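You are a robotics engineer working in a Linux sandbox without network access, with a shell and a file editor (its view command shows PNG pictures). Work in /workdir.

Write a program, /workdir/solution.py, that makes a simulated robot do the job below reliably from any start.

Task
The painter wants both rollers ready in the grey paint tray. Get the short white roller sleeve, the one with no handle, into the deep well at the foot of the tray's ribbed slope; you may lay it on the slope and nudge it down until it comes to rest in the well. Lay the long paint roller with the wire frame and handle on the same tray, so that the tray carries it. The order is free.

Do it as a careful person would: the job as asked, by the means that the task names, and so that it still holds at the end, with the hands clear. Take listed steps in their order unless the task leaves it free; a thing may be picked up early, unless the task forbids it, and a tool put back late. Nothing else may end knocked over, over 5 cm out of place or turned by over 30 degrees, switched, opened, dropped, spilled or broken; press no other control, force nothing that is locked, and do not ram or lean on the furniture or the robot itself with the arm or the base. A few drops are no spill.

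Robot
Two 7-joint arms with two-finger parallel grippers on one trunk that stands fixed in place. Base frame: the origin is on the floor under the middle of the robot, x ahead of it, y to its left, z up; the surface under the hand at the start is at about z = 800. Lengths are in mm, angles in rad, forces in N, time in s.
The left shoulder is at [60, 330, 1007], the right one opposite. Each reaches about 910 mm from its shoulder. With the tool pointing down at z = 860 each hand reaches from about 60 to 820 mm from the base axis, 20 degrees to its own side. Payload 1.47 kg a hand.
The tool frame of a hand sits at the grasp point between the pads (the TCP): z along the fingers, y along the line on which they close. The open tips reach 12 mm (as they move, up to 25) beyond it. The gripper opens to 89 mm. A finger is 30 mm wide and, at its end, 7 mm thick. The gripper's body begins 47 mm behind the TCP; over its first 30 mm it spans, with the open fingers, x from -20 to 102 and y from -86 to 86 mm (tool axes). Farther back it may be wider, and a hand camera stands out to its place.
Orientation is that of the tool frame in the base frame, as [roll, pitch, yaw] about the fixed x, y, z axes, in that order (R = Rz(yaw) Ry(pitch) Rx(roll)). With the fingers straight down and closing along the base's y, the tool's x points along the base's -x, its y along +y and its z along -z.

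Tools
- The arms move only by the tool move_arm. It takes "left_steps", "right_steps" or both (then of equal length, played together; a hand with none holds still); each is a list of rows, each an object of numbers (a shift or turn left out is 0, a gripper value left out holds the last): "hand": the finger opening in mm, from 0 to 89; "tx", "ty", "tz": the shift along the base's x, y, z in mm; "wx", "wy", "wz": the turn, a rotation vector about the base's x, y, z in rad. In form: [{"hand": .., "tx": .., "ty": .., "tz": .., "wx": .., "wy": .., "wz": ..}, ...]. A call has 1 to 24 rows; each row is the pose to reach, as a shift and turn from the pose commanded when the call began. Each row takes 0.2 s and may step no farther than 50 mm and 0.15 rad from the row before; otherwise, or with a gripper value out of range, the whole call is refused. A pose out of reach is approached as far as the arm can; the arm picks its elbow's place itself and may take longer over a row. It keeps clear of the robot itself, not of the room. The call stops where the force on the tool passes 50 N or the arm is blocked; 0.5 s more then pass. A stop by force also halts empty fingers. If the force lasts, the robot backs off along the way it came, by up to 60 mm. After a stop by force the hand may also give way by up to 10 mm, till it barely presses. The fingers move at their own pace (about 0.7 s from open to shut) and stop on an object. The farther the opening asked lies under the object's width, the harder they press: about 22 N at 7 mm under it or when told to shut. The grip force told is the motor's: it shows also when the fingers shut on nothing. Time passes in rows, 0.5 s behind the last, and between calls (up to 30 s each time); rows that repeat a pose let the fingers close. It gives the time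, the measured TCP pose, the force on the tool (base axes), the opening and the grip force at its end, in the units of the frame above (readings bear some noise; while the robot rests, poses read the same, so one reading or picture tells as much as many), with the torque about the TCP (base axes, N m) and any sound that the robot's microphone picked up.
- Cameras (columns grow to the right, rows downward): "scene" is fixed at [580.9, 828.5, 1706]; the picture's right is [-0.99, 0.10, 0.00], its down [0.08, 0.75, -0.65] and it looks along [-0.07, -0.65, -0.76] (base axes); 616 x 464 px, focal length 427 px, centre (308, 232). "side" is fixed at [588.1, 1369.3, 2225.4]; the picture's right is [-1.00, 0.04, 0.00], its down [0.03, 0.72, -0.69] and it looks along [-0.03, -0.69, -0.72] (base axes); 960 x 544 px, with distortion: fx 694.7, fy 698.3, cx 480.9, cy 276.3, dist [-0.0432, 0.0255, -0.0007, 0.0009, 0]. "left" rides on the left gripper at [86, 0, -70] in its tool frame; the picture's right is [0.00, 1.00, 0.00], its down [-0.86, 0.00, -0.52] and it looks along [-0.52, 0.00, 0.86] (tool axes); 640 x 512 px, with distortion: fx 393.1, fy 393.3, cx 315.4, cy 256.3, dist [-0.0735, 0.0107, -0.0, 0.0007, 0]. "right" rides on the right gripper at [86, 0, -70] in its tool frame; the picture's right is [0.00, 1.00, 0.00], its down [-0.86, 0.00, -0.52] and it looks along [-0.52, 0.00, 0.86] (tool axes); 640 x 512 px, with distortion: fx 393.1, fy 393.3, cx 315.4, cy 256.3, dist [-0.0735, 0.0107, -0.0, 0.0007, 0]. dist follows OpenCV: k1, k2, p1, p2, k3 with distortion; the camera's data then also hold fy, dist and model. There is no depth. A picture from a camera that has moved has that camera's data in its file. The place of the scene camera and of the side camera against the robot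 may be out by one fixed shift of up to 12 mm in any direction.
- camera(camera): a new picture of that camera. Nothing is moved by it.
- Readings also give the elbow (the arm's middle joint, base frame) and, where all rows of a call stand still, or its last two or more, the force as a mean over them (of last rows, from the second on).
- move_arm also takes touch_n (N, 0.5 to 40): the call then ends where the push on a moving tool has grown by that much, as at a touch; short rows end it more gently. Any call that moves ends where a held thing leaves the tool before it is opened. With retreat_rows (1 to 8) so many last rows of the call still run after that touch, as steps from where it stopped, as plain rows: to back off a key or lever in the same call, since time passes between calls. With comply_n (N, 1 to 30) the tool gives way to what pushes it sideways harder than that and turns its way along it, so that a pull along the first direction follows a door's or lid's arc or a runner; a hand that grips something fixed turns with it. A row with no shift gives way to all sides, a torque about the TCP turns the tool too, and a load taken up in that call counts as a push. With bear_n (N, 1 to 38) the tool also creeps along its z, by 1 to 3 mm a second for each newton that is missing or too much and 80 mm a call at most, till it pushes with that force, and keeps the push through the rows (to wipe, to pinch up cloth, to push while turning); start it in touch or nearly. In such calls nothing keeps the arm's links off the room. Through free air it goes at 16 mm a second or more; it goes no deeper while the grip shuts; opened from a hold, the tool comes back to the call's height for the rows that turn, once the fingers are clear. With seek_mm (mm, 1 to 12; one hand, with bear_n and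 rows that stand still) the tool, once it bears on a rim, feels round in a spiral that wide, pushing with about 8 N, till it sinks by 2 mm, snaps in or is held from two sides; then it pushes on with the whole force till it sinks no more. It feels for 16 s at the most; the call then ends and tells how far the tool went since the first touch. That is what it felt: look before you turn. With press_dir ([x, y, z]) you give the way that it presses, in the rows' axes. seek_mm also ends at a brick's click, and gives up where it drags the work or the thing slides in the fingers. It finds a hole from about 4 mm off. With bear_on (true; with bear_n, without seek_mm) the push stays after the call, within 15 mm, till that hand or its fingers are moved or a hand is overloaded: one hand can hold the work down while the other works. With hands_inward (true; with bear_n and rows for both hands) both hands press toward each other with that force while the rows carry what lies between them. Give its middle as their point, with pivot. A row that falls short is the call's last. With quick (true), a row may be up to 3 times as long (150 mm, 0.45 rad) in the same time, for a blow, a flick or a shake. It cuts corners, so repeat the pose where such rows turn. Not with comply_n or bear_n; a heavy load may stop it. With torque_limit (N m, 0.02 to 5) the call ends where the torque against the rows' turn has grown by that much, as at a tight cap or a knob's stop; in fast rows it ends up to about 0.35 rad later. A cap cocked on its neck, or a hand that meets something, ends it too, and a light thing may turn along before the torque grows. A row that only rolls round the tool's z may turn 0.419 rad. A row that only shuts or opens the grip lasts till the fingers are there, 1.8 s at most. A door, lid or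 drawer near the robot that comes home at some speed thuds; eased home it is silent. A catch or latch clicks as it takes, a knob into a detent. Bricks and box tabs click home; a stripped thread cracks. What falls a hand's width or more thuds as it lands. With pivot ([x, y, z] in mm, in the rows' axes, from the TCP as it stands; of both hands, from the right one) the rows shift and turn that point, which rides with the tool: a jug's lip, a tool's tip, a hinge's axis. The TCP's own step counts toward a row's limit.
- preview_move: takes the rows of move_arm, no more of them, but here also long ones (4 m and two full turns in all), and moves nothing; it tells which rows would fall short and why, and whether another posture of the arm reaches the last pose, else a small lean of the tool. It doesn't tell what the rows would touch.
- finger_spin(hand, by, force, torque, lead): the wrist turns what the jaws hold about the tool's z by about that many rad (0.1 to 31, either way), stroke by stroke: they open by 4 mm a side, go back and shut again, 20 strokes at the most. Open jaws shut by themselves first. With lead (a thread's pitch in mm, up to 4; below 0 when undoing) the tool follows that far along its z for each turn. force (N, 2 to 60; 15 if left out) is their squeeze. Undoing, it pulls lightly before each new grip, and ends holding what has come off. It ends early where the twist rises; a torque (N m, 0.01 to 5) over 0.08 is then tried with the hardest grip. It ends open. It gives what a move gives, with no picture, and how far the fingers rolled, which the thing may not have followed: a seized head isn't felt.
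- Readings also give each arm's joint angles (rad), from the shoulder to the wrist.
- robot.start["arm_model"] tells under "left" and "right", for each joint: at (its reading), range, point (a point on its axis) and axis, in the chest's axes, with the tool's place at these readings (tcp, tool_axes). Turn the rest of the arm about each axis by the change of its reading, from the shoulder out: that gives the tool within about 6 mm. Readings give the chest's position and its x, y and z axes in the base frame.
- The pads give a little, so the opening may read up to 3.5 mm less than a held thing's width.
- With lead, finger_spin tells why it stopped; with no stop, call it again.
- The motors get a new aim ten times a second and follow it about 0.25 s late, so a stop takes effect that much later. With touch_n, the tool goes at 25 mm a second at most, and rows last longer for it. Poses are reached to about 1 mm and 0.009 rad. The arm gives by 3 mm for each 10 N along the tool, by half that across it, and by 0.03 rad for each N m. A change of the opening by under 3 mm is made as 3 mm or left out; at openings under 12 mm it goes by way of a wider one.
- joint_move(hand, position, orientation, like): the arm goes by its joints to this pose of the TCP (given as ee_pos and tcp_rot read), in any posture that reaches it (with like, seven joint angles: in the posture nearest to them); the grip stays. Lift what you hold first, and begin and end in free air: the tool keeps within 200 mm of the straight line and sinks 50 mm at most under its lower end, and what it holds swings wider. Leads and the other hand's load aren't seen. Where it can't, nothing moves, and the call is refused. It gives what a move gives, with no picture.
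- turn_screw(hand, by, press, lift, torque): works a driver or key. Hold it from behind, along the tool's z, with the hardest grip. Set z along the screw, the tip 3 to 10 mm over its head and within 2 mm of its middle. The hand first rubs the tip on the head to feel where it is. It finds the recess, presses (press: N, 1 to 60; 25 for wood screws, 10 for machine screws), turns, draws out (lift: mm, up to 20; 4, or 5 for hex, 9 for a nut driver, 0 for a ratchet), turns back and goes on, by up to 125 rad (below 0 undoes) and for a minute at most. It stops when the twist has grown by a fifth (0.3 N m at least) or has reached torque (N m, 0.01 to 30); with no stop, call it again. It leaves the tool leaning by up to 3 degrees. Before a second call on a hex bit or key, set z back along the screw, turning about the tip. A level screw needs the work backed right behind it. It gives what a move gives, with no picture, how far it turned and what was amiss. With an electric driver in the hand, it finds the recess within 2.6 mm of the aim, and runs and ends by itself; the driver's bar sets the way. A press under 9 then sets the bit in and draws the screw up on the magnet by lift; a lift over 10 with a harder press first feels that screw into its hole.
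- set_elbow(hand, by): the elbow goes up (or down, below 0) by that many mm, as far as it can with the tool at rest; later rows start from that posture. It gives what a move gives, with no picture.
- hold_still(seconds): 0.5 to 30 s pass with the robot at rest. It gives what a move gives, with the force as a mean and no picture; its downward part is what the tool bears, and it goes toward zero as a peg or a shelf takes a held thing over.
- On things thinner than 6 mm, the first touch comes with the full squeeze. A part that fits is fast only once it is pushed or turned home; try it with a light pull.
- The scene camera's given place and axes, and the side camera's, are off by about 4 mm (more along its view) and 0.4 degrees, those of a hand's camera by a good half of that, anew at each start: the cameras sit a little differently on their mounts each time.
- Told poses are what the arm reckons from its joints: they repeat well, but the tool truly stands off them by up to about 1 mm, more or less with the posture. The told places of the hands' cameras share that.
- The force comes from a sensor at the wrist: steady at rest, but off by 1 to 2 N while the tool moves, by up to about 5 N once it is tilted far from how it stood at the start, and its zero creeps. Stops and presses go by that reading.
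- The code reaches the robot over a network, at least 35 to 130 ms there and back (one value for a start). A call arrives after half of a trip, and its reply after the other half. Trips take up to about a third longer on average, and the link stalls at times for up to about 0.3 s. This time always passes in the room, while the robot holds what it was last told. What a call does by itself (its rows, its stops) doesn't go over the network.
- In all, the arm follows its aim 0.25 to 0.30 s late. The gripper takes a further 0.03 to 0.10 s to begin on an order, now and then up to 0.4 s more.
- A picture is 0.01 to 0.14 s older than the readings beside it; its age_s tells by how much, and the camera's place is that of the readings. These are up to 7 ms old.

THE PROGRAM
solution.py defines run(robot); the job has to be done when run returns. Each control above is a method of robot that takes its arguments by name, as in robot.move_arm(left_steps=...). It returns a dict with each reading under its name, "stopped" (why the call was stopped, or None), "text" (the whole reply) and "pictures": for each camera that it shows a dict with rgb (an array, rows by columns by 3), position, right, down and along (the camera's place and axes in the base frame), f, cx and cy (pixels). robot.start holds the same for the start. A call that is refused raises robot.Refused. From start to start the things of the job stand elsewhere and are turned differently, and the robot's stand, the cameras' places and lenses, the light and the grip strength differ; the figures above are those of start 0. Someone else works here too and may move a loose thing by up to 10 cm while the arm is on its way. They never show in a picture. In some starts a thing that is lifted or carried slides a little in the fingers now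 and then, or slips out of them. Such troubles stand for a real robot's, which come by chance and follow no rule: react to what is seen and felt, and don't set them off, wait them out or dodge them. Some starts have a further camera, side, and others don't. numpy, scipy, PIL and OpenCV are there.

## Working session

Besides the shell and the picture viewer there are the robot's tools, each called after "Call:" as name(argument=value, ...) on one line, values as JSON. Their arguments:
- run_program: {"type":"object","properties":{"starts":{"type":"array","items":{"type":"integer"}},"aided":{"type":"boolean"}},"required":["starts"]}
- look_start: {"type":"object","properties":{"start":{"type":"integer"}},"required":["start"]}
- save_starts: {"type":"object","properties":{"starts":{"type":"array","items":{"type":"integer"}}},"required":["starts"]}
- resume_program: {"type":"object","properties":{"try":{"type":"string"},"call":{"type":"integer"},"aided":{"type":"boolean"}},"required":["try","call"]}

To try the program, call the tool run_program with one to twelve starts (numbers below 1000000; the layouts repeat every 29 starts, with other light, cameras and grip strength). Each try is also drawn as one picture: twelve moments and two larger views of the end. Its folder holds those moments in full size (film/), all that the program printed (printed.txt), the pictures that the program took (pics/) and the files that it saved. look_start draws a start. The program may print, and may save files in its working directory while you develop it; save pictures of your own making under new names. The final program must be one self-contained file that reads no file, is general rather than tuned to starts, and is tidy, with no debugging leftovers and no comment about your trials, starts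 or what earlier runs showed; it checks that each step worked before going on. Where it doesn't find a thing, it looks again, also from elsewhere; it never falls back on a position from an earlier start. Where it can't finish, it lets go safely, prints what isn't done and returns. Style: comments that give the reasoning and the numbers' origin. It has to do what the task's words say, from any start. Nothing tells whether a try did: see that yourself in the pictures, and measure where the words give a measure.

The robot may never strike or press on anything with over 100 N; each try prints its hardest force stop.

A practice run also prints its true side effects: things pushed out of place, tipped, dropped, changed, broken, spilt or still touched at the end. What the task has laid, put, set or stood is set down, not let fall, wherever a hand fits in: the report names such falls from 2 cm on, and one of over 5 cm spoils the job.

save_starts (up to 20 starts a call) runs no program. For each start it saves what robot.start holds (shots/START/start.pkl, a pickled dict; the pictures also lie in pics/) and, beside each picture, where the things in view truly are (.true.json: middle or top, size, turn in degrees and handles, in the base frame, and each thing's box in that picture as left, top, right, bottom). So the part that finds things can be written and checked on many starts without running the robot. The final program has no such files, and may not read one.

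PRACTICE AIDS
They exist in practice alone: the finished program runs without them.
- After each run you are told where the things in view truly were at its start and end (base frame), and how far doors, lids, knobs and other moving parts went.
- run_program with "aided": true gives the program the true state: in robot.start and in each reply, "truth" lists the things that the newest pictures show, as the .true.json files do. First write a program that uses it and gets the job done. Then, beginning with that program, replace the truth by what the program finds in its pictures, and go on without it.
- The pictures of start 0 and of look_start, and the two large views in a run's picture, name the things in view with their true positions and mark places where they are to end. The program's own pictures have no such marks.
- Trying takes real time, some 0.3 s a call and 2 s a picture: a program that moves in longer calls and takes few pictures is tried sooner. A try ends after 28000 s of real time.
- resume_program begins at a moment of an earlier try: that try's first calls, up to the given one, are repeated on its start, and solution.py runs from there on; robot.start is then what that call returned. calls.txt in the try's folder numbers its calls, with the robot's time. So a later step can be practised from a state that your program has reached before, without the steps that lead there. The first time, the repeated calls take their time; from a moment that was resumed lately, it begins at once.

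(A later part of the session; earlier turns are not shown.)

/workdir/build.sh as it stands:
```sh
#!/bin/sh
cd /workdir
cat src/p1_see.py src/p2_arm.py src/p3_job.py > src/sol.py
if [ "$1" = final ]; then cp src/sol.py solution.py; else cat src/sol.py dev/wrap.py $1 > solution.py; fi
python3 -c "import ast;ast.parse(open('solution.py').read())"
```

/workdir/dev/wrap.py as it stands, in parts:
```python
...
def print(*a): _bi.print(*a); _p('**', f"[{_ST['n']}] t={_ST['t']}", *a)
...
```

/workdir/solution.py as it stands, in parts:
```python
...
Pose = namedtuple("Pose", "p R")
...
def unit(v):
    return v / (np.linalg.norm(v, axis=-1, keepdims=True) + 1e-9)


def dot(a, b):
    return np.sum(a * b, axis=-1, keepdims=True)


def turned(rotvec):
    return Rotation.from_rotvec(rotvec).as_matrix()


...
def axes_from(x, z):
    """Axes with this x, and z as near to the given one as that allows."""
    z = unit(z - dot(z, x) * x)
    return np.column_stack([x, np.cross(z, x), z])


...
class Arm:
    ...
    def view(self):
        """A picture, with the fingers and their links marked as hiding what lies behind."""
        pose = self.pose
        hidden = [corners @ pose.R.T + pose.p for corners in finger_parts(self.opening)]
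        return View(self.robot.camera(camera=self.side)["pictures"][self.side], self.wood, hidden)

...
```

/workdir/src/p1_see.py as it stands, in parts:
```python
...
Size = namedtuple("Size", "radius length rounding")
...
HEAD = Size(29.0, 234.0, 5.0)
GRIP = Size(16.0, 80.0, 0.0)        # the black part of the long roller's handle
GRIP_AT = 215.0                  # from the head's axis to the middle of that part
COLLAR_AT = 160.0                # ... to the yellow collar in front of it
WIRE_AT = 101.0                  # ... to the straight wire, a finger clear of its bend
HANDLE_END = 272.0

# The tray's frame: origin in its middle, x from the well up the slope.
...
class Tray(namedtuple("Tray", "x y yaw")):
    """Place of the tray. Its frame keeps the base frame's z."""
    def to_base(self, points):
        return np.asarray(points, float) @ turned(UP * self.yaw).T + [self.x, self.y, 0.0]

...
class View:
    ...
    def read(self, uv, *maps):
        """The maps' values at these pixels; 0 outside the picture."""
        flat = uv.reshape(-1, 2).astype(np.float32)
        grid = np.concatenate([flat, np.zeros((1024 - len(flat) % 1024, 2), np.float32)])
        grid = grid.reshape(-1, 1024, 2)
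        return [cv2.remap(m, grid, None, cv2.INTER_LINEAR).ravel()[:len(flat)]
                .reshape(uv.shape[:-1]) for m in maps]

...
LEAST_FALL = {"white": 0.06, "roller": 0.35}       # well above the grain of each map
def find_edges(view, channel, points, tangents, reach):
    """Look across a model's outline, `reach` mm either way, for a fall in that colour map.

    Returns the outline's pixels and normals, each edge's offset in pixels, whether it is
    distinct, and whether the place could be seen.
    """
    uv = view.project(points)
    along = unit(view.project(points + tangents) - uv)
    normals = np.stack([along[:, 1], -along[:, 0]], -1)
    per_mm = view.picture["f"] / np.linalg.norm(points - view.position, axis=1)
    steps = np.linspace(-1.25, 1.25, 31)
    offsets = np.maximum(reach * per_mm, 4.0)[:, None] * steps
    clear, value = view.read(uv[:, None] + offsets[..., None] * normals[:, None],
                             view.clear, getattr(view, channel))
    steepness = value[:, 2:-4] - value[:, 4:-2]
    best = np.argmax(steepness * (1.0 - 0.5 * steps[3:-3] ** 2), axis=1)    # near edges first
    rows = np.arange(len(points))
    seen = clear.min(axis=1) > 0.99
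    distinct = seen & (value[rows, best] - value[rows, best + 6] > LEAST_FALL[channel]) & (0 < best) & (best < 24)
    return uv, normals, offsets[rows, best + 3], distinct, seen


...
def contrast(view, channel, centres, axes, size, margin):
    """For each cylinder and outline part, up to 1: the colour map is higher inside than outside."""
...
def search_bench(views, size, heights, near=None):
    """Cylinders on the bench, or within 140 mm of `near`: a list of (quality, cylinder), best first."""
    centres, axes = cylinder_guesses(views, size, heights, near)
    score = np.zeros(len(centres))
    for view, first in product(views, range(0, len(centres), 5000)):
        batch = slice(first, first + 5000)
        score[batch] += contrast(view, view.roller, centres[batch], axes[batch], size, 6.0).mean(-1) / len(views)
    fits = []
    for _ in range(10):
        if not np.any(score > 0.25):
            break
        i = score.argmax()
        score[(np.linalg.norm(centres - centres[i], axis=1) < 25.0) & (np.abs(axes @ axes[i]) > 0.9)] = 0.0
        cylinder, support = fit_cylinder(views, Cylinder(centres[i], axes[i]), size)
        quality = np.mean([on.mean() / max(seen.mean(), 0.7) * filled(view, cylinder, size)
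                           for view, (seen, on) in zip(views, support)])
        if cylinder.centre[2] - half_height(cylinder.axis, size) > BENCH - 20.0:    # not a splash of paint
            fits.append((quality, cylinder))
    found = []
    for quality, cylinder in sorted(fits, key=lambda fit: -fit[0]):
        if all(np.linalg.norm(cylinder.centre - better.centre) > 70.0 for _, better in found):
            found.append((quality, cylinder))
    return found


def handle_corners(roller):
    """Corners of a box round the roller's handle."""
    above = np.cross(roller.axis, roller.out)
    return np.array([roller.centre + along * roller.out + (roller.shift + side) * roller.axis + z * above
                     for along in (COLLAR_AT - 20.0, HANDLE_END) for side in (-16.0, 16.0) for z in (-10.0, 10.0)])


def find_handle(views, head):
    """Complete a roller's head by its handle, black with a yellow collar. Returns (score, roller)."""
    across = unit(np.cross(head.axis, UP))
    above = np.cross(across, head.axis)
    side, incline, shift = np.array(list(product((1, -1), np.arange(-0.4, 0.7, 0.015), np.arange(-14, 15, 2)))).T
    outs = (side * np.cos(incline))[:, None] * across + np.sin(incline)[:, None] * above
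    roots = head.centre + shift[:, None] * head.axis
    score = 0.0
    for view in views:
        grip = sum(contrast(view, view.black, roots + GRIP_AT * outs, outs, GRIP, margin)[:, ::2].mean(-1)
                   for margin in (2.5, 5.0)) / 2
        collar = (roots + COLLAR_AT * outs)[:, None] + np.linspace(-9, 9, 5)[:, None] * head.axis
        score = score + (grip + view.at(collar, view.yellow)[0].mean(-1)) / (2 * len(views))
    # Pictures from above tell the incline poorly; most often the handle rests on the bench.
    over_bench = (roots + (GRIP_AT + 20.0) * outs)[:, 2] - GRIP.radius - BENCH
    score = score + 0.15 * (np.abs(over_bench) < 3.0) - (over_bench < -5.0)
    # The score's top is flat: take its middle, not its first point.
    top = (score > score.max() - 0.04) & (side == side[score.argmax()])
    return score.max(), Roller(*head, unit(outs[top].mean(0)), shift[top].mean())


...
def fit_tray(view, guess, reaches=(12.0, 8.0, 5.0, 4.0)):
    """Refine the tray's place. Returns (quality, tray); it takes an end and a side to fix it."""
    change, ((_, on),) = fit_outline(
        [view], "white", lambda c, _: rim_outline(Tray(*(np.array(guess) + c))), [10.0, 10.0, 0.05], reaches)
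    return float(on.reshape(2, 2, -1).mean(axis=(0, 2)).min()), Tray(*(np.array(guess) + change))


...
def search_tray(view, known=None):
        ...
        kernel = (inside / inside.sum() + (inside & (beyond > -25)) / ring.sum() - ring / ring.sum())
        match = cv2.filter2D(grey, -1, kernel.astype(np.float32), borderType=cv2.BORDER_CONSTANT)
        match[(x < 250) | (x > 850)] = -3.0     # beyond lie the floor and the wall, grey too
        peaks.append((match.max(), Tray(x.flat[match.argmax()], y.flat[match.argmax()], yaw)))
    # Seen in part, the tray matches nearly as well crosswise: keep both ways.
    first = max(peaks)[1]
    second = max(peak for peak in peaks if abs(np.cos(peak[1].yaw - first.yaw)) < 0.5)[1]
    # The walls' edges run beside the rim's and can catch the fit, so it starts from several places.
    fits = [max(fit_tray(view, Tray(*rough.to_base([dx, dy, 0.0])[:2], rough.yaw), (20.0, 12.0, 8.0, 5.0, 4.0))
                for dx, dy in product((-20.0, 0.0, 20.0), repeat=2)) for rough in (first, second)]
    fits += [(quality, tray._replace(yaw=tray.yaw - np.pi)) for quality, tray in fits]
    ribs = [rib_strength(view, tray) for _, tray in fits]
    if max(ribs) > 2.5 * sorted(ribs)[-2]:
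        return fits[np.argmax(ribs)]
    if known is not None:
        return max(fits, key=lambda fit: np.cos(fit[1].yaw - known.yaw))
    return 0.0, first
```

```bash
cd /workdir && python3 - <<'E'
p='src/p1_see.py'; s=open(p).read()
def rep(a,b):
    global s
    assert s.count(a)==1,(a,s.count(a)); s=s.replace(a,b)
rep('''    distinct = seen & (value[rows, best] - value[rows, best + 6] > LEAST_FALL[channel]) & (0 < best) & (best < 24)
''','''    fall = value[rows, best] - value[rows, best + 6]
    distinct = seen & (fall > LEAST_FALL[channel]) & (0 < best) & (best < 24)
''')
rep('''        score[batch] += contrast(view, view.roller, centres[batch], axes[batch], size, 6.0).mean(-1) / len(views)
''','''        parts = contrast(view, view.roller, centres[batch], axes[batch], size, 6.0)
        score[batch] += parts.mean(-1) / len(views)
''')
rep('''    return np.array([roller.centre + along * roller.out + (roller.shift + side) * roller.axis + z * above
                     for along in (COLLAR_AT - 20.0, HANDLE_END) for side in (-16.0, 16.0) for z in (-10.0, 10.0)])
''','''    return np.array([roller.centre + along * roller.out + (roller.shift + side) * roller.axis + z * above
                     for along, side, z in product((COLLAR_AT - 20.0, HANDLE_END), (-16, 16), (-10, 10))])
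''')
rep('''    side, incline, shift = np.array(list(product((1, -1), np.arange(-0.4, 0.7, 0.015), np.arange(-14, 15, 2)))).T
''','''    guesses = product((1, -1), np.arange(-0.4, 0.7, 0.015), np.arange(-14, 15, 2))
    side, incline, shift = np.array(list(guesses)).T
''')
rep('''    fits = [max(fit_tray(view, Tray(*rough.to_base([dx, dy, 0.0])[:2], rough.yaw), (20.0, 12.0, 8.0, 5.0, 4.0))
                for dx, dy in product((-20.0, 0.0, 20.0), repeat=2)) for rough in (first, second)]
''','''    reaches = (20.0, 12.0, 8.0, 5.0, 4.0)
    fits = [max(fit_tray(view, Tray(*rough.to_base([dx, dy, 0.0])[:2], rough.yaw), reaches)
                for dx, dy in product((-20.0, 0.0, 20.0), repeat=2)) for rough in (first, second)]
''')
rep('''GRIP = Size(16.0, 80.0, 0.0)        # the black part of the long roller's handle
GRIP_AT = 215.0                  # from the head's axis to the middle of that part
COLLAR_AT = 160.0                # ... to the yellow collar in front of it
WIRE_AT = 101.0                  # ... to the straight wire, a finger clear of its bend
HANDLE_END = 272.0
''','''GRIP = Size(16.0, 80.0, 0.0)    # the black part of the long roller's handle
GRIP_AT = 215.0                 # from the head's axis to the middle of that part
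COLLAR_AT = 160.0               # ... to the yellow collar in front of it
WIRE_AT = 101.0                 # ... to the straight wire, a finger clear of its bend
HANDLE_END = 272.0              # ... to the handle's end
''')
open(p,'w').write(s)
E
sed -n 811p solution.py
```

```text
        pose = Pose(point, axes_from(unit(ahead - dot(ahead, axis) * axis), -axis) @ turned([0.0, pitch, 0.0]))
```

```bash
cd /workdir && python3 - <<'E'
p='src/p3_job.py'; s=open(p).read()
a='''        pose = Pose(point, axes_from(unit(ahead - dot(ahead, axis) * axis), -axis) @ turned([0.0, pitch, 0.0]))
'''
b='''        square = axes_from(unit(ahead - dot(ahead, axis) * axis), -axis)
        pose = Pose(point, square @ turned([0.0, pitch, 0.0]))
'''
assert a in s; open(p,'w').write(s.replace(a,b))
E
./build.sh final; awk 'length>110{print FILENAME": "FNR": "length}' solution.py
python3 - <<'E'
import ast,re,collections
src=open('/workdir/solution.py').read(); t=ast.parse(src)
names=collections.Counter(re.findall(r'[A-Za-z_][A-Za-z_0-9]*',src))
for n in ast.walk(t):
    if isinstance(n,(ast.FunctionDef,ast.ClassDef)) and names[n.name]<2: print('unused',n.name)
    if isinstance(n,ast.Name) and isinstance(n.ctx,ast.Store) and names[n.id]<2: print('unused var',n.id)
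    if isinstance(n,ast.Attribute) and isinstance(n.ctx,ast.Store) and names[n.attr]<2: print('unused attr',n.attr)
E
```

```text
(no output)
```

Call:
run_program(starts=[1000,1001,1002,1003,1004,1005,1006,1007,1008,1009,1010,1011])

```text
start 1000: the program ran to its end; ended at 174 s after 100 calls; force stops 0; side effects: none; picture: runs/016_start1000/film.png
truly, at the start (base frame, mm): roller sleeve middle [646.0, -511.0, 850.0], turned 6.0 degrees; paint tray top [351.0, 384.0, 804.0], turned -89.0 degrees; paint roller middle [750.0, 250.0, 829.0], turned -35.0 degrees; paint tray middle [353.0, 278.0, 832.0], turned -89.0 degrees; paint brush middle [335.0, -101.0, 806.0], turned -85.0 degrees; primer pot middle [537.0, -10.0, 840.0], turned -90.0 degrees; dusting brush middle [335.0, -179.0, 806.0], turned -94.0 degrees; shelf board middle [437.0, -320.0, 809.0], turned -88.0 degrees; paint can middle [580.0, 590.0, 864.0], turned -90.0 degrees
truly, at the end (base frame, mm): roller sleeve middle [304.0, 376.0, 824.0], turned 91.0 degrees; paint tray top [354.0, 384.0, 804.0], turned -89.0 degrees; paint roller middle [345.0, 327.0, 882.0], turned -89.0 degrees; paint tray middle [356.0, 278.0, 832.0], turned -89.0 degrees; battery pack middle [430.0, -530.0, 926.0], turned -82.0 degrees; palm sander pack lock middle [438.0, -583.0, 894.0], turned to 0.0 degrees (shut 0.0, open 90.0); shelf board middle [437.0, -320.0, 809.0], turned -88.0 degrees; palm sander middle [430.0, -530.0, 851.0], turned -82.0 degrees; sander switch middle [435.0, -565.0, 855.0], turned to -9.0 degrees (shut -9.0, open 9.0); dusting brush middle [335.0, -179.0, 806.0], turned -94.0 degrees; paint can middle [580.0, 590.0, 864.0], turned -90.0 degrees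; paint brush middle [335.0, -101.0, 806.0], turned -85.0 degrees
truly, parts that move: palm sander pack lock turns from 0 (shut) to 90 (open) degrees: 0 at the start, 0 to 0 on the way, 0 at the end; sander switch turns from -9 (shut) to 9 (open) degrees: -9 at the start, -9 to -9 on the way, -9 at the end; sealant gun trigger turns from 0 (shut) to 20 (open) degrees: -0 at the start, -0 to -0 on the way, -0 at the end
Both rollers are seen in their places.

start 1001: the program ran to its end; ended at 173 s after 104 calls; force stops 0; side effects: none; picture: runs/016_start1001/film.png
truly, at the start (base frame, mm): roller sleeve middle [701.0, -401.0, 850.0], turned 177.0 degrees; paint tray top [402.0, 196.0, 804.0], turned 84.0 degrees; paint roller middle [812.0, 326.0, 829.0], turned -84.0 degrees; paint tray middle [413.0, 301.0, 832.0], turned 84.0 degrees; dusting brush middle [438.0, -111.0, 806.0], turned -94.0 degrees; paint brush middle [438.0, -33.0, 806.0], turned -85.0 degrees; shelf board middle [540.0, -252.0, 809.0], turned -88.0 degrees; primer pot middle [640.0, 58.0, 840.0], turned -90.0 degrees
truly, at the end (base frame, mm): roller sleeve middle [356.0, 208.0, 824.0], turned -95.0 degrees; paint tray top [402.0, 196.0, 804.0], turned 84.0 degrees; paint roller middle [412.0, 251.0, 882.0], turned 83.0 degrees; paint tray middle [413.0, 301.0, 832.0], turned 84.0 degrees; battery pack middle [480.0, -530.0, 926.0], turned -82.0 degrees; palm sander middle [480.0, -530.0, 851.0], turned -82.0 degrees; shelf board middle [540.0, -252.0, 809.0], turned -88.0 degrees; dusting brush middle [438.0, -111.0, 806.0], turned -94.0 degrees; paint can middle [630.0, 590.0, 864.0], turned -90.0 degrees
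truly, parts that move: palm sander pack lock turns from 0 (shut) to 90 (open) degrees: 0 at the start, 0 to 0 on the way, 0 at the end; sander switch turns from -9 (shut) to 9 (open) degrees: -9 at the start, -9 to -9 on the way, -9 at the end
Both rollers are seen in their places.

start 1002: the program ran to its end; ended at 163 s after 100 calls; force stops 0; side effects: none; picture: runs/016_start1002/film.png
truly, at the start (base frame, mm): roller sleeve middle [682.0, -377.0, 850.0], turned 115.0 degrees; paint tray top [279.0, 424.0, 804.0], turned 2.0 degrees; paint roller middle [754.0, 414.0, 829.0], turned -68.0 degrees; paint tray middle [385.0, 427.0, 832.0], turned 2.0 degrees; paint brush middle [408.0, -1.0, 806.0], turned -85.0 degrees; dusting brush middle [408.0, -79.0, 806.0], turned -94.0 degrees; primer pot middle [610.0, 90.0, 840.0], turned -90.0 degrees; shelf board middle [510.0, -220.0, 809.0], turned -88.0 degrees
truly, at the end (base frame, mm): roller sleeve middle [286.0, 382.0, 824.0], turned -179.0 degrees; paint tray top [283.0, 425.0, 804.0], turned 2.0 degrees; paint roller middle [336.0, 422.0, 882.0], turned 2.0 degrees; paint tray middle [389.0, 428.0, 832.0], turned 2.0 degrees; battery pack middle [430.0, -430.0, 926.0], turned -82.0 degrees; palm sander pack lock middle [438.0, -483.0, 894.0], turned to 0.0 degrees (shut 0.0, open 90.0); palm sander middle [430.0, -430.0, 851.0], turned -82.0 degrees; shelf board middle [510.0, -220.0, 809.0], turned -88.0 degrees; sealant gun middle [435.0, -658.0, 817.0], turned 90.0 degrees; dusting brush middle [408.0, -79.0, 806.0], turned -94.0 degrees
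truly, parts that move: palm sander pack lock turns from 0 (shut) to 90 (open) degrees: 0 at the start, 0 to 0 on the way, 0 at the end; sander switch turns from -9 (shut) to 9 (open) degrees: -9 at the start, -9 to -9 on the way, -9 at the end
Both rollers are seen in their places.

start 1003: the program ran to its end; ended at 182 s after 114 calls; force stops 0; side effects: none; picture: runs/016_start1003/film.png
truly, at the start (base frame, mm): roller sleeve middle [669.0, -381.0, 850.0], turned -25.0 degrees; paint tray top [344.0, 472.0, 804.0], turned -78.0 degrees; paint roller middle [750.0, 344.0, 829.0], turned -85.0 degrees; paint tray middle [366.0, 369.0, 832.0], turned -78.0 degrees; battery pack middle [430.0, -480.0, 926.0], turned -82.0 degrees; palm sander middle [430.0, -480.0, 851.0], turned -82.0 degrees; sealant gun middle [435.0, -708.0, 817.0], turned 90.0 degrees; sealant gun trigger middle [344.0, -731.0, 813.0], turned to -0.0 degrees (shut 0.0, open 20.0); nozzle cap middle [652.0, -660.0, 826.0], turned 90.0 degrees; shelf board middle [490.0, -226.0, 809.0], turned -88.0 degrees; primer pot middle [590.0, 84.0, 840.0], turned -90.0 degrees; paint brush middle [388.0, -7.0, 806.0], turned -85.0 degrees; masking tape roll middle [810.0, -436.0, 825.0], turned -90.0 degrees
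truly, at the end (base frame, mm): roller sleeve middle [305.0, 459.0, 824.0], turned -78.0 degrees; paint tray top [344.0, 472.0, 804.0], turned -78.0 degrees; paint roller middle [351.0, 420.0, 882.0], turned -79.0 degrees; paint tray middle [366.0, 369.0, 832.0], turned -78.0 degrees; battery pack middle [430.0, -480.0, 926.0], turned -82.0 degrees; palm sander middle [430.0, -480.0, 851.0], turned -82.0 degrees; shelf board middle [490.0, -226.0, 809.0], turned -88.0 degrees; dusting brush middle [388.0, -85.0, 806.0], turned -94.0 degrees; paint can middle [580.0, 640.0, 864.0], turned -90.0 degrees; sealant gun middle [435.0, -708.0, 817.0], turned 90.0 degrees
truly, parts that move: sealant gun trigger turns from 0 (shut) to 20 (open) degrees: -0 at the start, -0 to -0 on the way, -0 at the end; sander switch turns from -9 (shut) to 9 (open) degrees: -9 at the start, -9 to -9 on the way, -9 at the end
the thing isn't where it was seen
Both rollers are seen in their places.

start 1004: the program ran to its end; ended at 250 s after 159 calls; force stops 0; side effects: none; picture: runs/016_start1004/film.png
truly, at the start (base frame, mm): roller sleeve middle [720.0, -367.0, 850.0], turned -145.0 degrees; paint tray top [433.0, 475.0, 804.0], turned -87.0 degrees; paint roller middle [755.0, 271.0, 829.0], turned 180.0 degrees; paint tray middle [439.0, 370.0, 832.0], turned -87.0 degrees; paint brush middle [397.0, -1.0, 806.0], turned -85.0 degrees; dusting brush middle [397.0, -79.0, 806.0], turned -94.0 degrees; primer pot middle [599.0, 90.0, 840.0], turned -90.0 degrees; shelf board middle [499.0, -220.0, 809.0], turned -88.0 degrees; paint can middle [630.0, 690.0, 864.0], turned -90.0 degrees; battery pack middle [480.0, -430.0, 926.0], turned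 -82.0 degrees
truly, at the end (base frame, mm): roller sleeve middle [390.0, 471.0, 824.0], turned -86.0 degrees; paint tray top [433.0, 475.0, 804.0], turned -87.0 degrees; paint roller middle [432.0, 421.0, 882.0], turned -87.0 degrees; paint tray middle [439.0, 370.0, 832.0], turned -87.0 degrees; battery pack middle [480.0, -430.0, 926.0], turned -82.0 degrees; palm sander pack lock middle [488.0, -483.0, 894.0], turned to 0.0 degrees (shut 0.0, open 90.0); palm sander middle [480.0, -430.0, 851.0], turned -82.0 degrees; sander switch middle [485.0, -465.0, 855.0], turned to -9.0 degrees (shut -9.0, open 9.0); shelf board middle [499.0, -220.0, 809.0], turned -88.0 degrees; sealant gun middle [485.0, -658.0, 817.0], turned 90.0 degrees; dusting brush middle [397.0, -79.0, 806.0], turned -94.0 degrees
truly, parts that move: palm sander pack lock turns from 0 (shut) to 90 (open) degrees: 0 at the start, 0 to 0 on the way, 0 at the end; sander switch turns from -9 (shut) to 9 (open) degrees: -9 at the start, -9 to -9 on the way, -9 at the end
the right hand lost what it held
the thing isn't where it was seen
the left hand lost what it held
Both rollers are seen in their places.

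start 1005: the program ran to its end; ended at 169 s after 102 calls; force stops 0; side effects: none; picture: runs/016_start1005/film.png
truly, at the start (base frame, mm): roller sleeve middle [679.0, -338.0, 850.0], turned 70.0 degrees; paint tray top [308.0, 295.0, 804.0], turned 1.0 degrees; paint roller middle [798.0, 303.0, 829.0], turned -113.0 degrees; paint tray middle [413.0, 297.0, 832.0], turned 1.0 degrees; dusting brush middle [362.0, -79.0, 806.0], turned -94.0 degrees; paint brush middle [362.0, -1.0, 806.0], turned -85.0 degrees; shelf board middle [464.0, -220.0, 809.0], turned -88.0 degrees; primer pot middle [564.0, 90.0, 840.0], turned -90.0 degrees; battery pack middle [430.0, -430.0, 926.0], turned -82.0 degrees
truly, at the end (base frame, mm): roller sleeve middle [313.0, 347.0, 824.0], turned 2.0 degrees; paint tray top [310.0, 294.0, 804.0], turned 1.0 degrees; paint roller middle [366.0, 289.0, 882.0], turned 2.0 degrees; paint tray middle [415.0, 297.0, 832.0], turned 1.0 degrees; battery pack middle [430.0, -430.0, 926.0], turned -82.0 degrees; palm sander pack lock middle [438.0, -483.0, 894.0], turned to 0.0 degrees (shut 0.0, open 90.0); palm sander middle [430.0, -430.0, 851.0], turned -82.0 degrees; shelf board middle [464.0, -220.0, 809.0], turned -88.0 degrees; sealant gun middle [435.0, -658.0, 817.0], turned 90.0 degrees; primer pot middle [564.0, 90.0, 840.0], turned -90.0 degrees; dusting brush middle [362.0, -79.0, 806.0], turned -94.0 degrees
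truly, parts that move: palm sander pack lock turns from 0 (shut) to 90 (open) degrees: 0 at the start, 0 to 0 on the way, 0 at the end; sander switch turns from -9 (shut) to 9 (open) degrees: -9 at the start, -9 to -9 on the way, -9 at the end
Both rollers are seen in their places.

start 1006: the program ran to its end; ended at 161 s after 97 calls; force stops 0; side effects: none; picture: runs/016_start1006/film.png
truly, at the start (base frame, mm): roller sleeve middle [683.0, -439.0, 850.0], turned 10.0 degrees; paint tray top [397.0, 265.0, 804.0], turned 79.0 degrees; paint roller middle [739.0, 303.0, 829.0], turned 92.0 degrees; paint tray middle [417.0, 368.0, 832.0], turned 79.0 degrees; paint brush middle [396.0, -51.0, 806.0], turned -85.0 degrees; dusting brush middle [396.0, -129.0, 806.0], turned -94.0 degrees; shelf board middle [498.0, -270.0, 809.0], turned -88.0 degrees; primer pot middle [598.0, 40.0, 840.0], turned -90.0 degrees; battery pack middle [480.0, -480.0, 926.0], turned -82.0 degrees
truly, at the end (base frame, mm): roller sleeve middle [357.0, 291.0, 824.0], turned 78.0 degrees; paint tray top [400.0, 265.0, 804.0], turned 79.0 degrees; paint roller middle [416.0, 320.0, 882.0], turned 80.0 degrees; paint tray middle [419.0, 368.0, 832.0], turned 79.0 degrees; battery pack middle [480.0, -480.0, 926.0], turned -82.0 degrees; palm sander middle [480.0, -480.0, 851.0], turned -82.0 degrees; shelf board middle [498.0, -270.0, 809.0], turned -88.0 degrees; dusting brush middle [396.0, -129.0, 806.0], turned -94.0 degrees; sealant gun middle [485.0, -708.0, 817.0], turned 90.0 degrees
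truly, parts that move: sealant gun trigger turns from 0 (shut) to 20 (open) degrees: -0 at the start, -0 to -0 on the way, -0 at the end; sander switch turns from -9 (shut) to 9 (open) degrees: -9 at the start, -9 to -9 on the way, -9 at the end; stirrer paddle turns from 0 (shut) to 360 (open) degrees: 0 at the start, 0 to 0 on the way, 0 at the end; stirrer head slides from 0 (shut) to 190 (open) mm: 189.6 at the start, 189.6 to 189.6 on the way, 189.6 at the end
Both rollers are seen in their places.

start 1007: the program ran to its end; ended at 158 s after 99 calls; force stops 0; side effects: none; picture: runs/016_start1007/film.png
truly, at the start (base frame, mm): roller sleeve middle [655.0, -355.0, 850.0], turned -173.0 degrees; paint tray top [336.0, 482.0, 804.0], turned -86.0 degrees; paint roller middle [700.0, 355.0, 829.0], turned -61.0 degrees; paint tray middle [343.0, 377.0, 832.0], turned -86.0 degrees; primer pot middle [561.0, 90.0, 840.0], turned -90.0 degrees; paint brush middle [359.0, -1.0, 806.0], turned -85.0 degrees; dusting brush middle [359.0, -79.0, 806.0], turned -94.0 degrees; paint can middle [580.0, 690.0, 864.0], turned -90.0 degrees; shelf board middle [461.0, -220.0, 809.0], turned -88.0 degrees; tester pot middle [821.0, 50.0, 828.0], turned -94.0 degrees; tester pot middle [821.0, -25.0, 828.0], turned -98.0 degrees; tester pot middle [821.0, -100.0, 828.0], turned -84.0 degrees; tester pot middle [821.0, -175.0, 828.0], turned -105.0 degrees
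truly, at the end (base frame, mm): roller sleeve middle [288.0, 478.0, 824.0], turned -86.0 degrees; paint tray top [340.0, 483.0, 804.0], turned -87.0 degrees; paint roller middle [334.0, 430.0, 882.0], turned -87.0 degrees; paint tray middle [346.0, 377.0, 832.0], turned -87.0 degrees; battery pack middle [430.0, -430.0, 926.0], turned -82.0 degrees; palm sander middle [430.0, -430.0, 851.0], turned -82.0 degrees; shelf board middle [461.0, -220.0, 809.0], turned -88.0 degrees; sealant gun middle [435.0, -658.0, 817.0], turned 90.0 degrees; primer pot middle [561.0, 90.0, 840.0], turned -90.0 degrees; dusting brush middle [359.0, -79.0, 806.0], turned -94.0 degrees
truly, parts that move: sander switch turns from -9 (shut) to 9 (open) degrees: -9 at the start, -9 to -9 on the way, -9 at the end; palm sander pack lock turns from 0 (shut) to 90 (open) degrees: 0 at the start, 0 to 0 on the way, 0 at the end
Both rollers are seen in their places.

start 1008: the program ran to its end; ended at 182 s after 102 calls; force stops 0; side effects: none; picture: runs/016_start1008/film.png
truly, at the start (base frame, mm): roller sleeve middle [656.0, -519.0, 850.0], turned -176.0 degrees; paint tray top [281.0, 268.0, 804.0], turned -3.0 degrees; paint roller middle [805.0, 120.0, 829.0], turned -106.0 degrees; paint tray middle [386.0, 262.0, 832.0], turned -3.0 degrees; paint brush middle [388.0, -157.0, 806.0], turned -85.0 degrees; dusting brush middle [388.0, -235.0, 806.0], turned -94.0 degrees; primer pot middle [590.0, -66.0, 840.0], turned -90.0 degrees; shelf board middle [490.0, -376.0, 809.0], turned -88.0 degrees; battery pack middle [430.0, -530.0, 926.0], turned -82.0 degrees; palm sander middle [430.0, -530.0, 851.0], turned -82.0 degrees; palm sander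 pack lock middle [438.0, -583.0, 894.0], turned to 0.0 degrees (shut 0.0, open 90.0); sander switch middle [435.0, -565.0, 855.0], turned to -9.0 degrees (shut -9.0, open 9.0)
truly, at the end (base frame, mm): roller sleeve middle [293.0, 314.0, 824.0], turned 176.0 degrees; paint tray top [283.0, 268.0, 804.0], turned -3.0 degrees; paint roller middle [337.0, 262.0, 882.0], turned -4.0 degrees; paint tray middle [389.0, 262.0, 832.0], turned -3.0 degrees; battery pack middle [430.0, -530.0, 926.0], turned -82.0 degrees; palm sander pack lock middle [438.0, -583.0, 894.0], turned to 0.0 degrees (shut 0.0, open 90.0); palm sander middle [430.0, -530.0, 851.0], turned -82.0 degrees; shelf board middle [490.0, -376.0, 809.0], turned -88.0 degrees; sander switch middle [435.0, -565.0, 855.0], turned to -9.0 degrees (shut -9.0, open 9.0); dusting brush middle [388.0, -235.0, 806.0], turned -94.0 degrees; paint brush middle [388.0, -157.0, 806.0], turned -85.0 degrees; paint can middle [580.0, 590.0, 864.0], turned -90.0 degrees
truly, parts that move: palm sander pack lock turns from 0 (shut) to 90 (open) degrees: 0 at the start, 0 to 0 on the way, 0 at the end; sander switch turns from -9 (shut) to 9 (open) degrees: -9 at the start, -9 to -9 on the way, -9 at the end; sealant gun trigger turns from 0 (shut) to 20 (open) degrees: -0 at the start, -0 to -0 on the way, -0 at the end; stirrer speed dial turns from 0 (shut) to 120 (open) degrees: 0 at the start, 0 to 0 on the way, 0 at the end
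Both rollers are seen in their places.

start 1009: the program ran to its end; ended at 176 s after 101 calls; force stops 0; side effects: none; picture: runs/016_start1009/film.png
truly, at the start (base frame, mm): roller sleeve middle [671.0, -516.0, 850.0], turned -81.0 degrees; paint tray top [480.0, 268.0, 804.0], turned 168.0 degrees; paint roller middle [750.0, 228.0, 829.0], turned -85.0 degrees; paint tray middle [377.0, 289.0, 832.0], turned 168.0 degrees; paint brush middle [388.0, -123.0, 806.0], turned -85.0 degrees; dusting brush middle [388.0, -201.0, 806.0], turned -94.0 degrees; primer pot middle [590.0, -32.0, 840.0], turned -90.0 degrees; shelf board middle [490.0, -342.0, 809.0], turned -88.0 degrees; battery pack middle [430.0, -480.0, 926.0], turned -82.0 degrees; palm sander middle [430.0, -480.0, 851.0], turned -82.0 degrees
truly, at the end (base frame, mm): roller sleeve middle [464.0, 225.0, 824.0], turned -12.0 degrees; paint tray top [482.0, 268.0, 804.0], turned 168.0 degrees; paint roller middle [429.0, 286.0, 882.0], turned 168.0 degrees; paint tray middle [378.0, 289.0, 832.0], turned 168.0 degrees; battery pack middle [430.0, -480.0, 926.0], turned -82.0 degrees; palm sander middle [430.0, -480.0, 851.0], turned -82.0 degrees; shelf board middle [490.0, -342.0, 809.0], turned -88.0 degrees; dusting brush middle [388.0, -201.0, 806.0], turned -94.0 degrees; paint brush middle [388.0, -123.0, 806.0], turned -85.0 degrees; paint can middle [580.0, 640.0, 864.0], turned -90.0 degrees; sealant gun middle [435.0, -708.0, 817.0], turned 90.0 degrees
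truly, parts that move: sander switch turns from -9 (shut) to 9 (open) degrees: -9 at the start, -9 to -9 on the way, -9 at the end; palm sander pack lock turns from 0 (shut) to 90 (open) degrees: 0 at the start, 0 to 0 on the way, 0 at the end; sealant gun trigger turns from 0 (shut) to 20 (open) degrees: -0 at the start, -0 to -0 on the way, -0 at the end
Both rollers are seen in their places.

start 1010: the program ran to its end; ended at 207 s after 127 calls; force stops 0; side effects: none; picture: runs/016_start1010/film.png
truly, at the start (base frame, mm): roller sleeve middle [739.0, -368.0, 850.0], turned -118.0 degrees; paint tray top [474.0, 434.0, 804.0], turned -87.0 degrees; paint roller middle [813.0, 333.0, 829.0], turned -84.0 degrees; paint tray middle [480.0, 329.0, 832.0], turned -87.0 degrees; paint brush middle [438.0, -42.0, 806.0], turned -85.0 degrees; dusting brush middle [438.0, -120.0, 806.0], turned -94.0 degrees; primer pot middle [640.0, 49.0, 840.0], turned -90.0 degrees; shelf board middle [540.0, -261.0, 809.0], turned -88.0 degrees; paint can middle [630.0, 590.0, 864.0], turned -90.0 degrees
truly, at the end (base frame, mm): roller sleeve middle [430.0, 427.0, 824.0], turned -87.0 degrees; paint tray top [475.0, 434.0, 804.0], turned -87.0 degrees; paint roller middle [476.0, 379.0, 882.0], turned -87.0 degrees; paint tray middle [480.0, 329.0, 832.0], turned -87.0 degrees; battery pack middle [480.0, -530.0, 926.0], turned -82.0 degrees; palm sander middle [480.0, -530.0, 851.0], turned -82.0 degrees; shelf board middle [540.0, -261.0, 809.0], turned -88.0 degrees; dusting brush middle [438.0, -120.0, 806.0], turned -94.0 degrees; paint can middle [630.0, 590.0, 864.0], turned -90.0 degrees
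the thing isn't where it was seen
the thing isn't where it was seen
Both rollers are seen in their places.

start 1011: the program ran to its end; ended at 170 s after 97 calls; force stops 0; side effects: none; picture: runs/016_start1011/film.png
truly, at the start (base frame, mm): roller sleeve middle [674.0, -495.0, 850.0], turned -67.0 degrees; paint tray top [380.0, 375.0, 804.0], turned -87.0 degrees; paint roller middle [795.0, 266.0, 829.0], turned -104.0 degrees; paint tray middle [386.0, 270.0, 832.0], turned -87.0 degrees; paint brush middle [344.0, -101.0, 806.0], turned -85.0 degrees; dusting brush middle [344.0, -179.0, 806.0], turned -94.0 degrees; primer pot middle [546.0, -10.0, 840.0], turned -90.0 degrees; shelf board middle [446.0, -320.0, 809.0], turned -88.0 degrees
truly, at the end (base frame, mm): roller sleeve middle [334.0, 372.0, 824.0], turned -88.0 degrees; paint tray top [383.0, 374.0, 804.0], turned -87.0 degrees; paint roller middle [379.0, 320.0, 882.0], turned -87.0 degrees; paint tray middle [388.0, 269.0, 833.0], turned -87.0 degrees; battery pack middle [430.0, -530.0, 926.0], turned -82.0 degrees; palm sander pack lock middle [438.0, -583.0, 894.0], turned to 0.0 degrees (shut 0.0, open 90.0); shelf board middle [446.0, -320.0, 809.0], turned -88.0 degrees; palm sander middle [430.0, -530.0, 851.0], turned -82.0 degrees; dusting brush middle [344.0, -179.0, 806.0], turned -94.0 degrees; paint can middle [580.0, 590.0, 864.0], turned -90.0 degrees; paint brush middle [344.0, -101.0, 806.0], turned -85.0 degrees
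truly, parts that move: palm sander pack lock turns from 0 (shut) to 90 (open) degrees: 0 at the start, 0 to 0 on the way, 0 at the end; sander switch turns from -9 (shut) to 9 (open) degrees: -9 at the start, -9 to -9 on the way, -9 at the end; sealant gun trigger turns from 0 (shut) to 20 (open) degrees: -0 at the start, -0 to -0 on the way, -0 at the end
Both rollers are seen in their places.
```

View /workdir/runs/016_start1010/film.png

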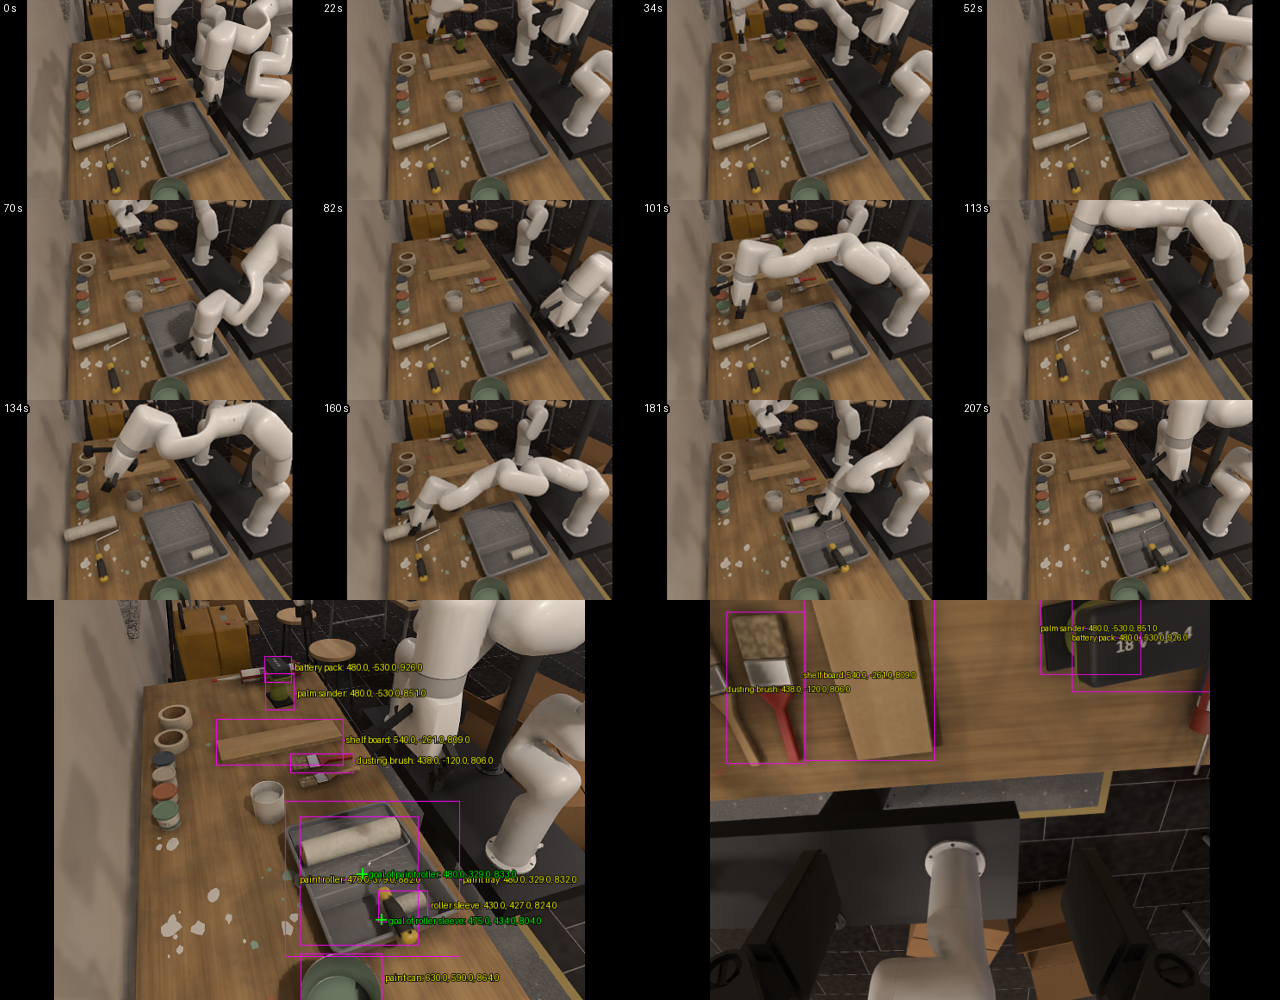

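```bash
cd /workdir && ls runs/016_start1010 runs/016_start1010/pics | head -80; cat runs/016_start1010/calls.txt | grep -n camera | tr '\n' ' '
```

```text
runs/016_start1010:
calls.txt
film
film.png
pics
printed.txt
solution.py

runs/016_start1010/pics:
000_left.json
000_left.png
000_right.json
000_right.png
000_scene.json
000_scene.png
000_side.json
000_side.png
005_right.json
005_right.png
007_right.json
007_right.png
010_right.json
010_right.png
012_right.json
012_right.png
014_left.json
014_left.png
019_right.json
019_right.png
022_right.json
022_right.png
045_right.json
045_right.png
056_left.json
056_left.png
058_left.json
058_left.png
061_left.json
061_left.png
063_left.json
063_left.png
065_left.json
065_left.png
068_left.json
068_left.png
070_left.json
070_left.png
073_left.json
073_left.png
075_left.json
075_left.png
080_left.json
080_left.png
082_left.json
082_left.png
087_left.json
087_left.png
090_left.json
090_left.png
092_left.json
092_left.png
095_left.json
095_left.png
100_left.json
100_left.png
105_left.json
105_left.png
107_left.json
107_left.png
110_left.json
110_left.png
112_left.json
112_left.png
117_left.json
117_left.png
119_left.json
119_left.png
129_right.json
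129_right.png
139_left.json
4:4 10.0 s camera 6:6 12.1 s camera 8:8 15.5 s camera 10:10 17.6 s camera 12:12 20.1 s camera 16:16 25.2 s camera 18:18 28.0 s camera 35:35 63.2 s camera 44:44 78.1 s camera 46:46 79.5 s camera 48:48 81.8 s camera 50:50 83.1 s camera 52:52 85.7 s camera 54:54 90.0 s camera 56:56 91.4 s camera 58:58 95.4 s camera 60:60 96.7 s camera 64:64 101.8 s camera 66:66 105.4 s camera 70:70 111.8 s camera 72:72 113.1 s camera 74:74 118.3 s camera 76:76 119.8 s camera 80:80 126.6 s camera 84:84 134.0 s camera 86:86 136.1 s camera 88:88 143.3 s camera 90:90 145.5 s camera 94:94 153.0 s camera 96:96 155.7 s camera 104:104 173.3 s camera 113:113 188.4 s camera 115:115 189.8 s camera 117:117 193.2 s camera 119:119 194.5 s camera 121:121 198.1 s camera 123:123 201.8 s camera 125:125 203.1 s camera 
```

```bash
cd /workdir && cat > dev/mp.py <<'E'
import sys,cv2,numpy as np,glob
d=glob.glob(f'/workdir/runs/{sys.argv[1]}')[0]; n=int(sys.argv[2]); ims=[]
for k in sys.argv[3:]:
    f=glob.glob(f'{d}/pics/{int(k):03d}_*.png')[0]; im=cv2.resize(cv2.imread(f),(480,384)); im=np.clip(im*1.3,0,255).astype(np.uint8); cv2.putText(im,k,(5,20),0,0.7,(0,255,0),2); ims.append(im)
while len(ims)%n: ims.append(np.zeros_like(ims[0]))
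cv2.imwrite('/tmp/a.png',np.vstack([np.hstack(ims[i:i+n]) for i in range(0,len(ims),n)]))
E
python3 dev/mp.py 016_start1010 3 80 82 95 100 112 117
```

```text
(no output)
```

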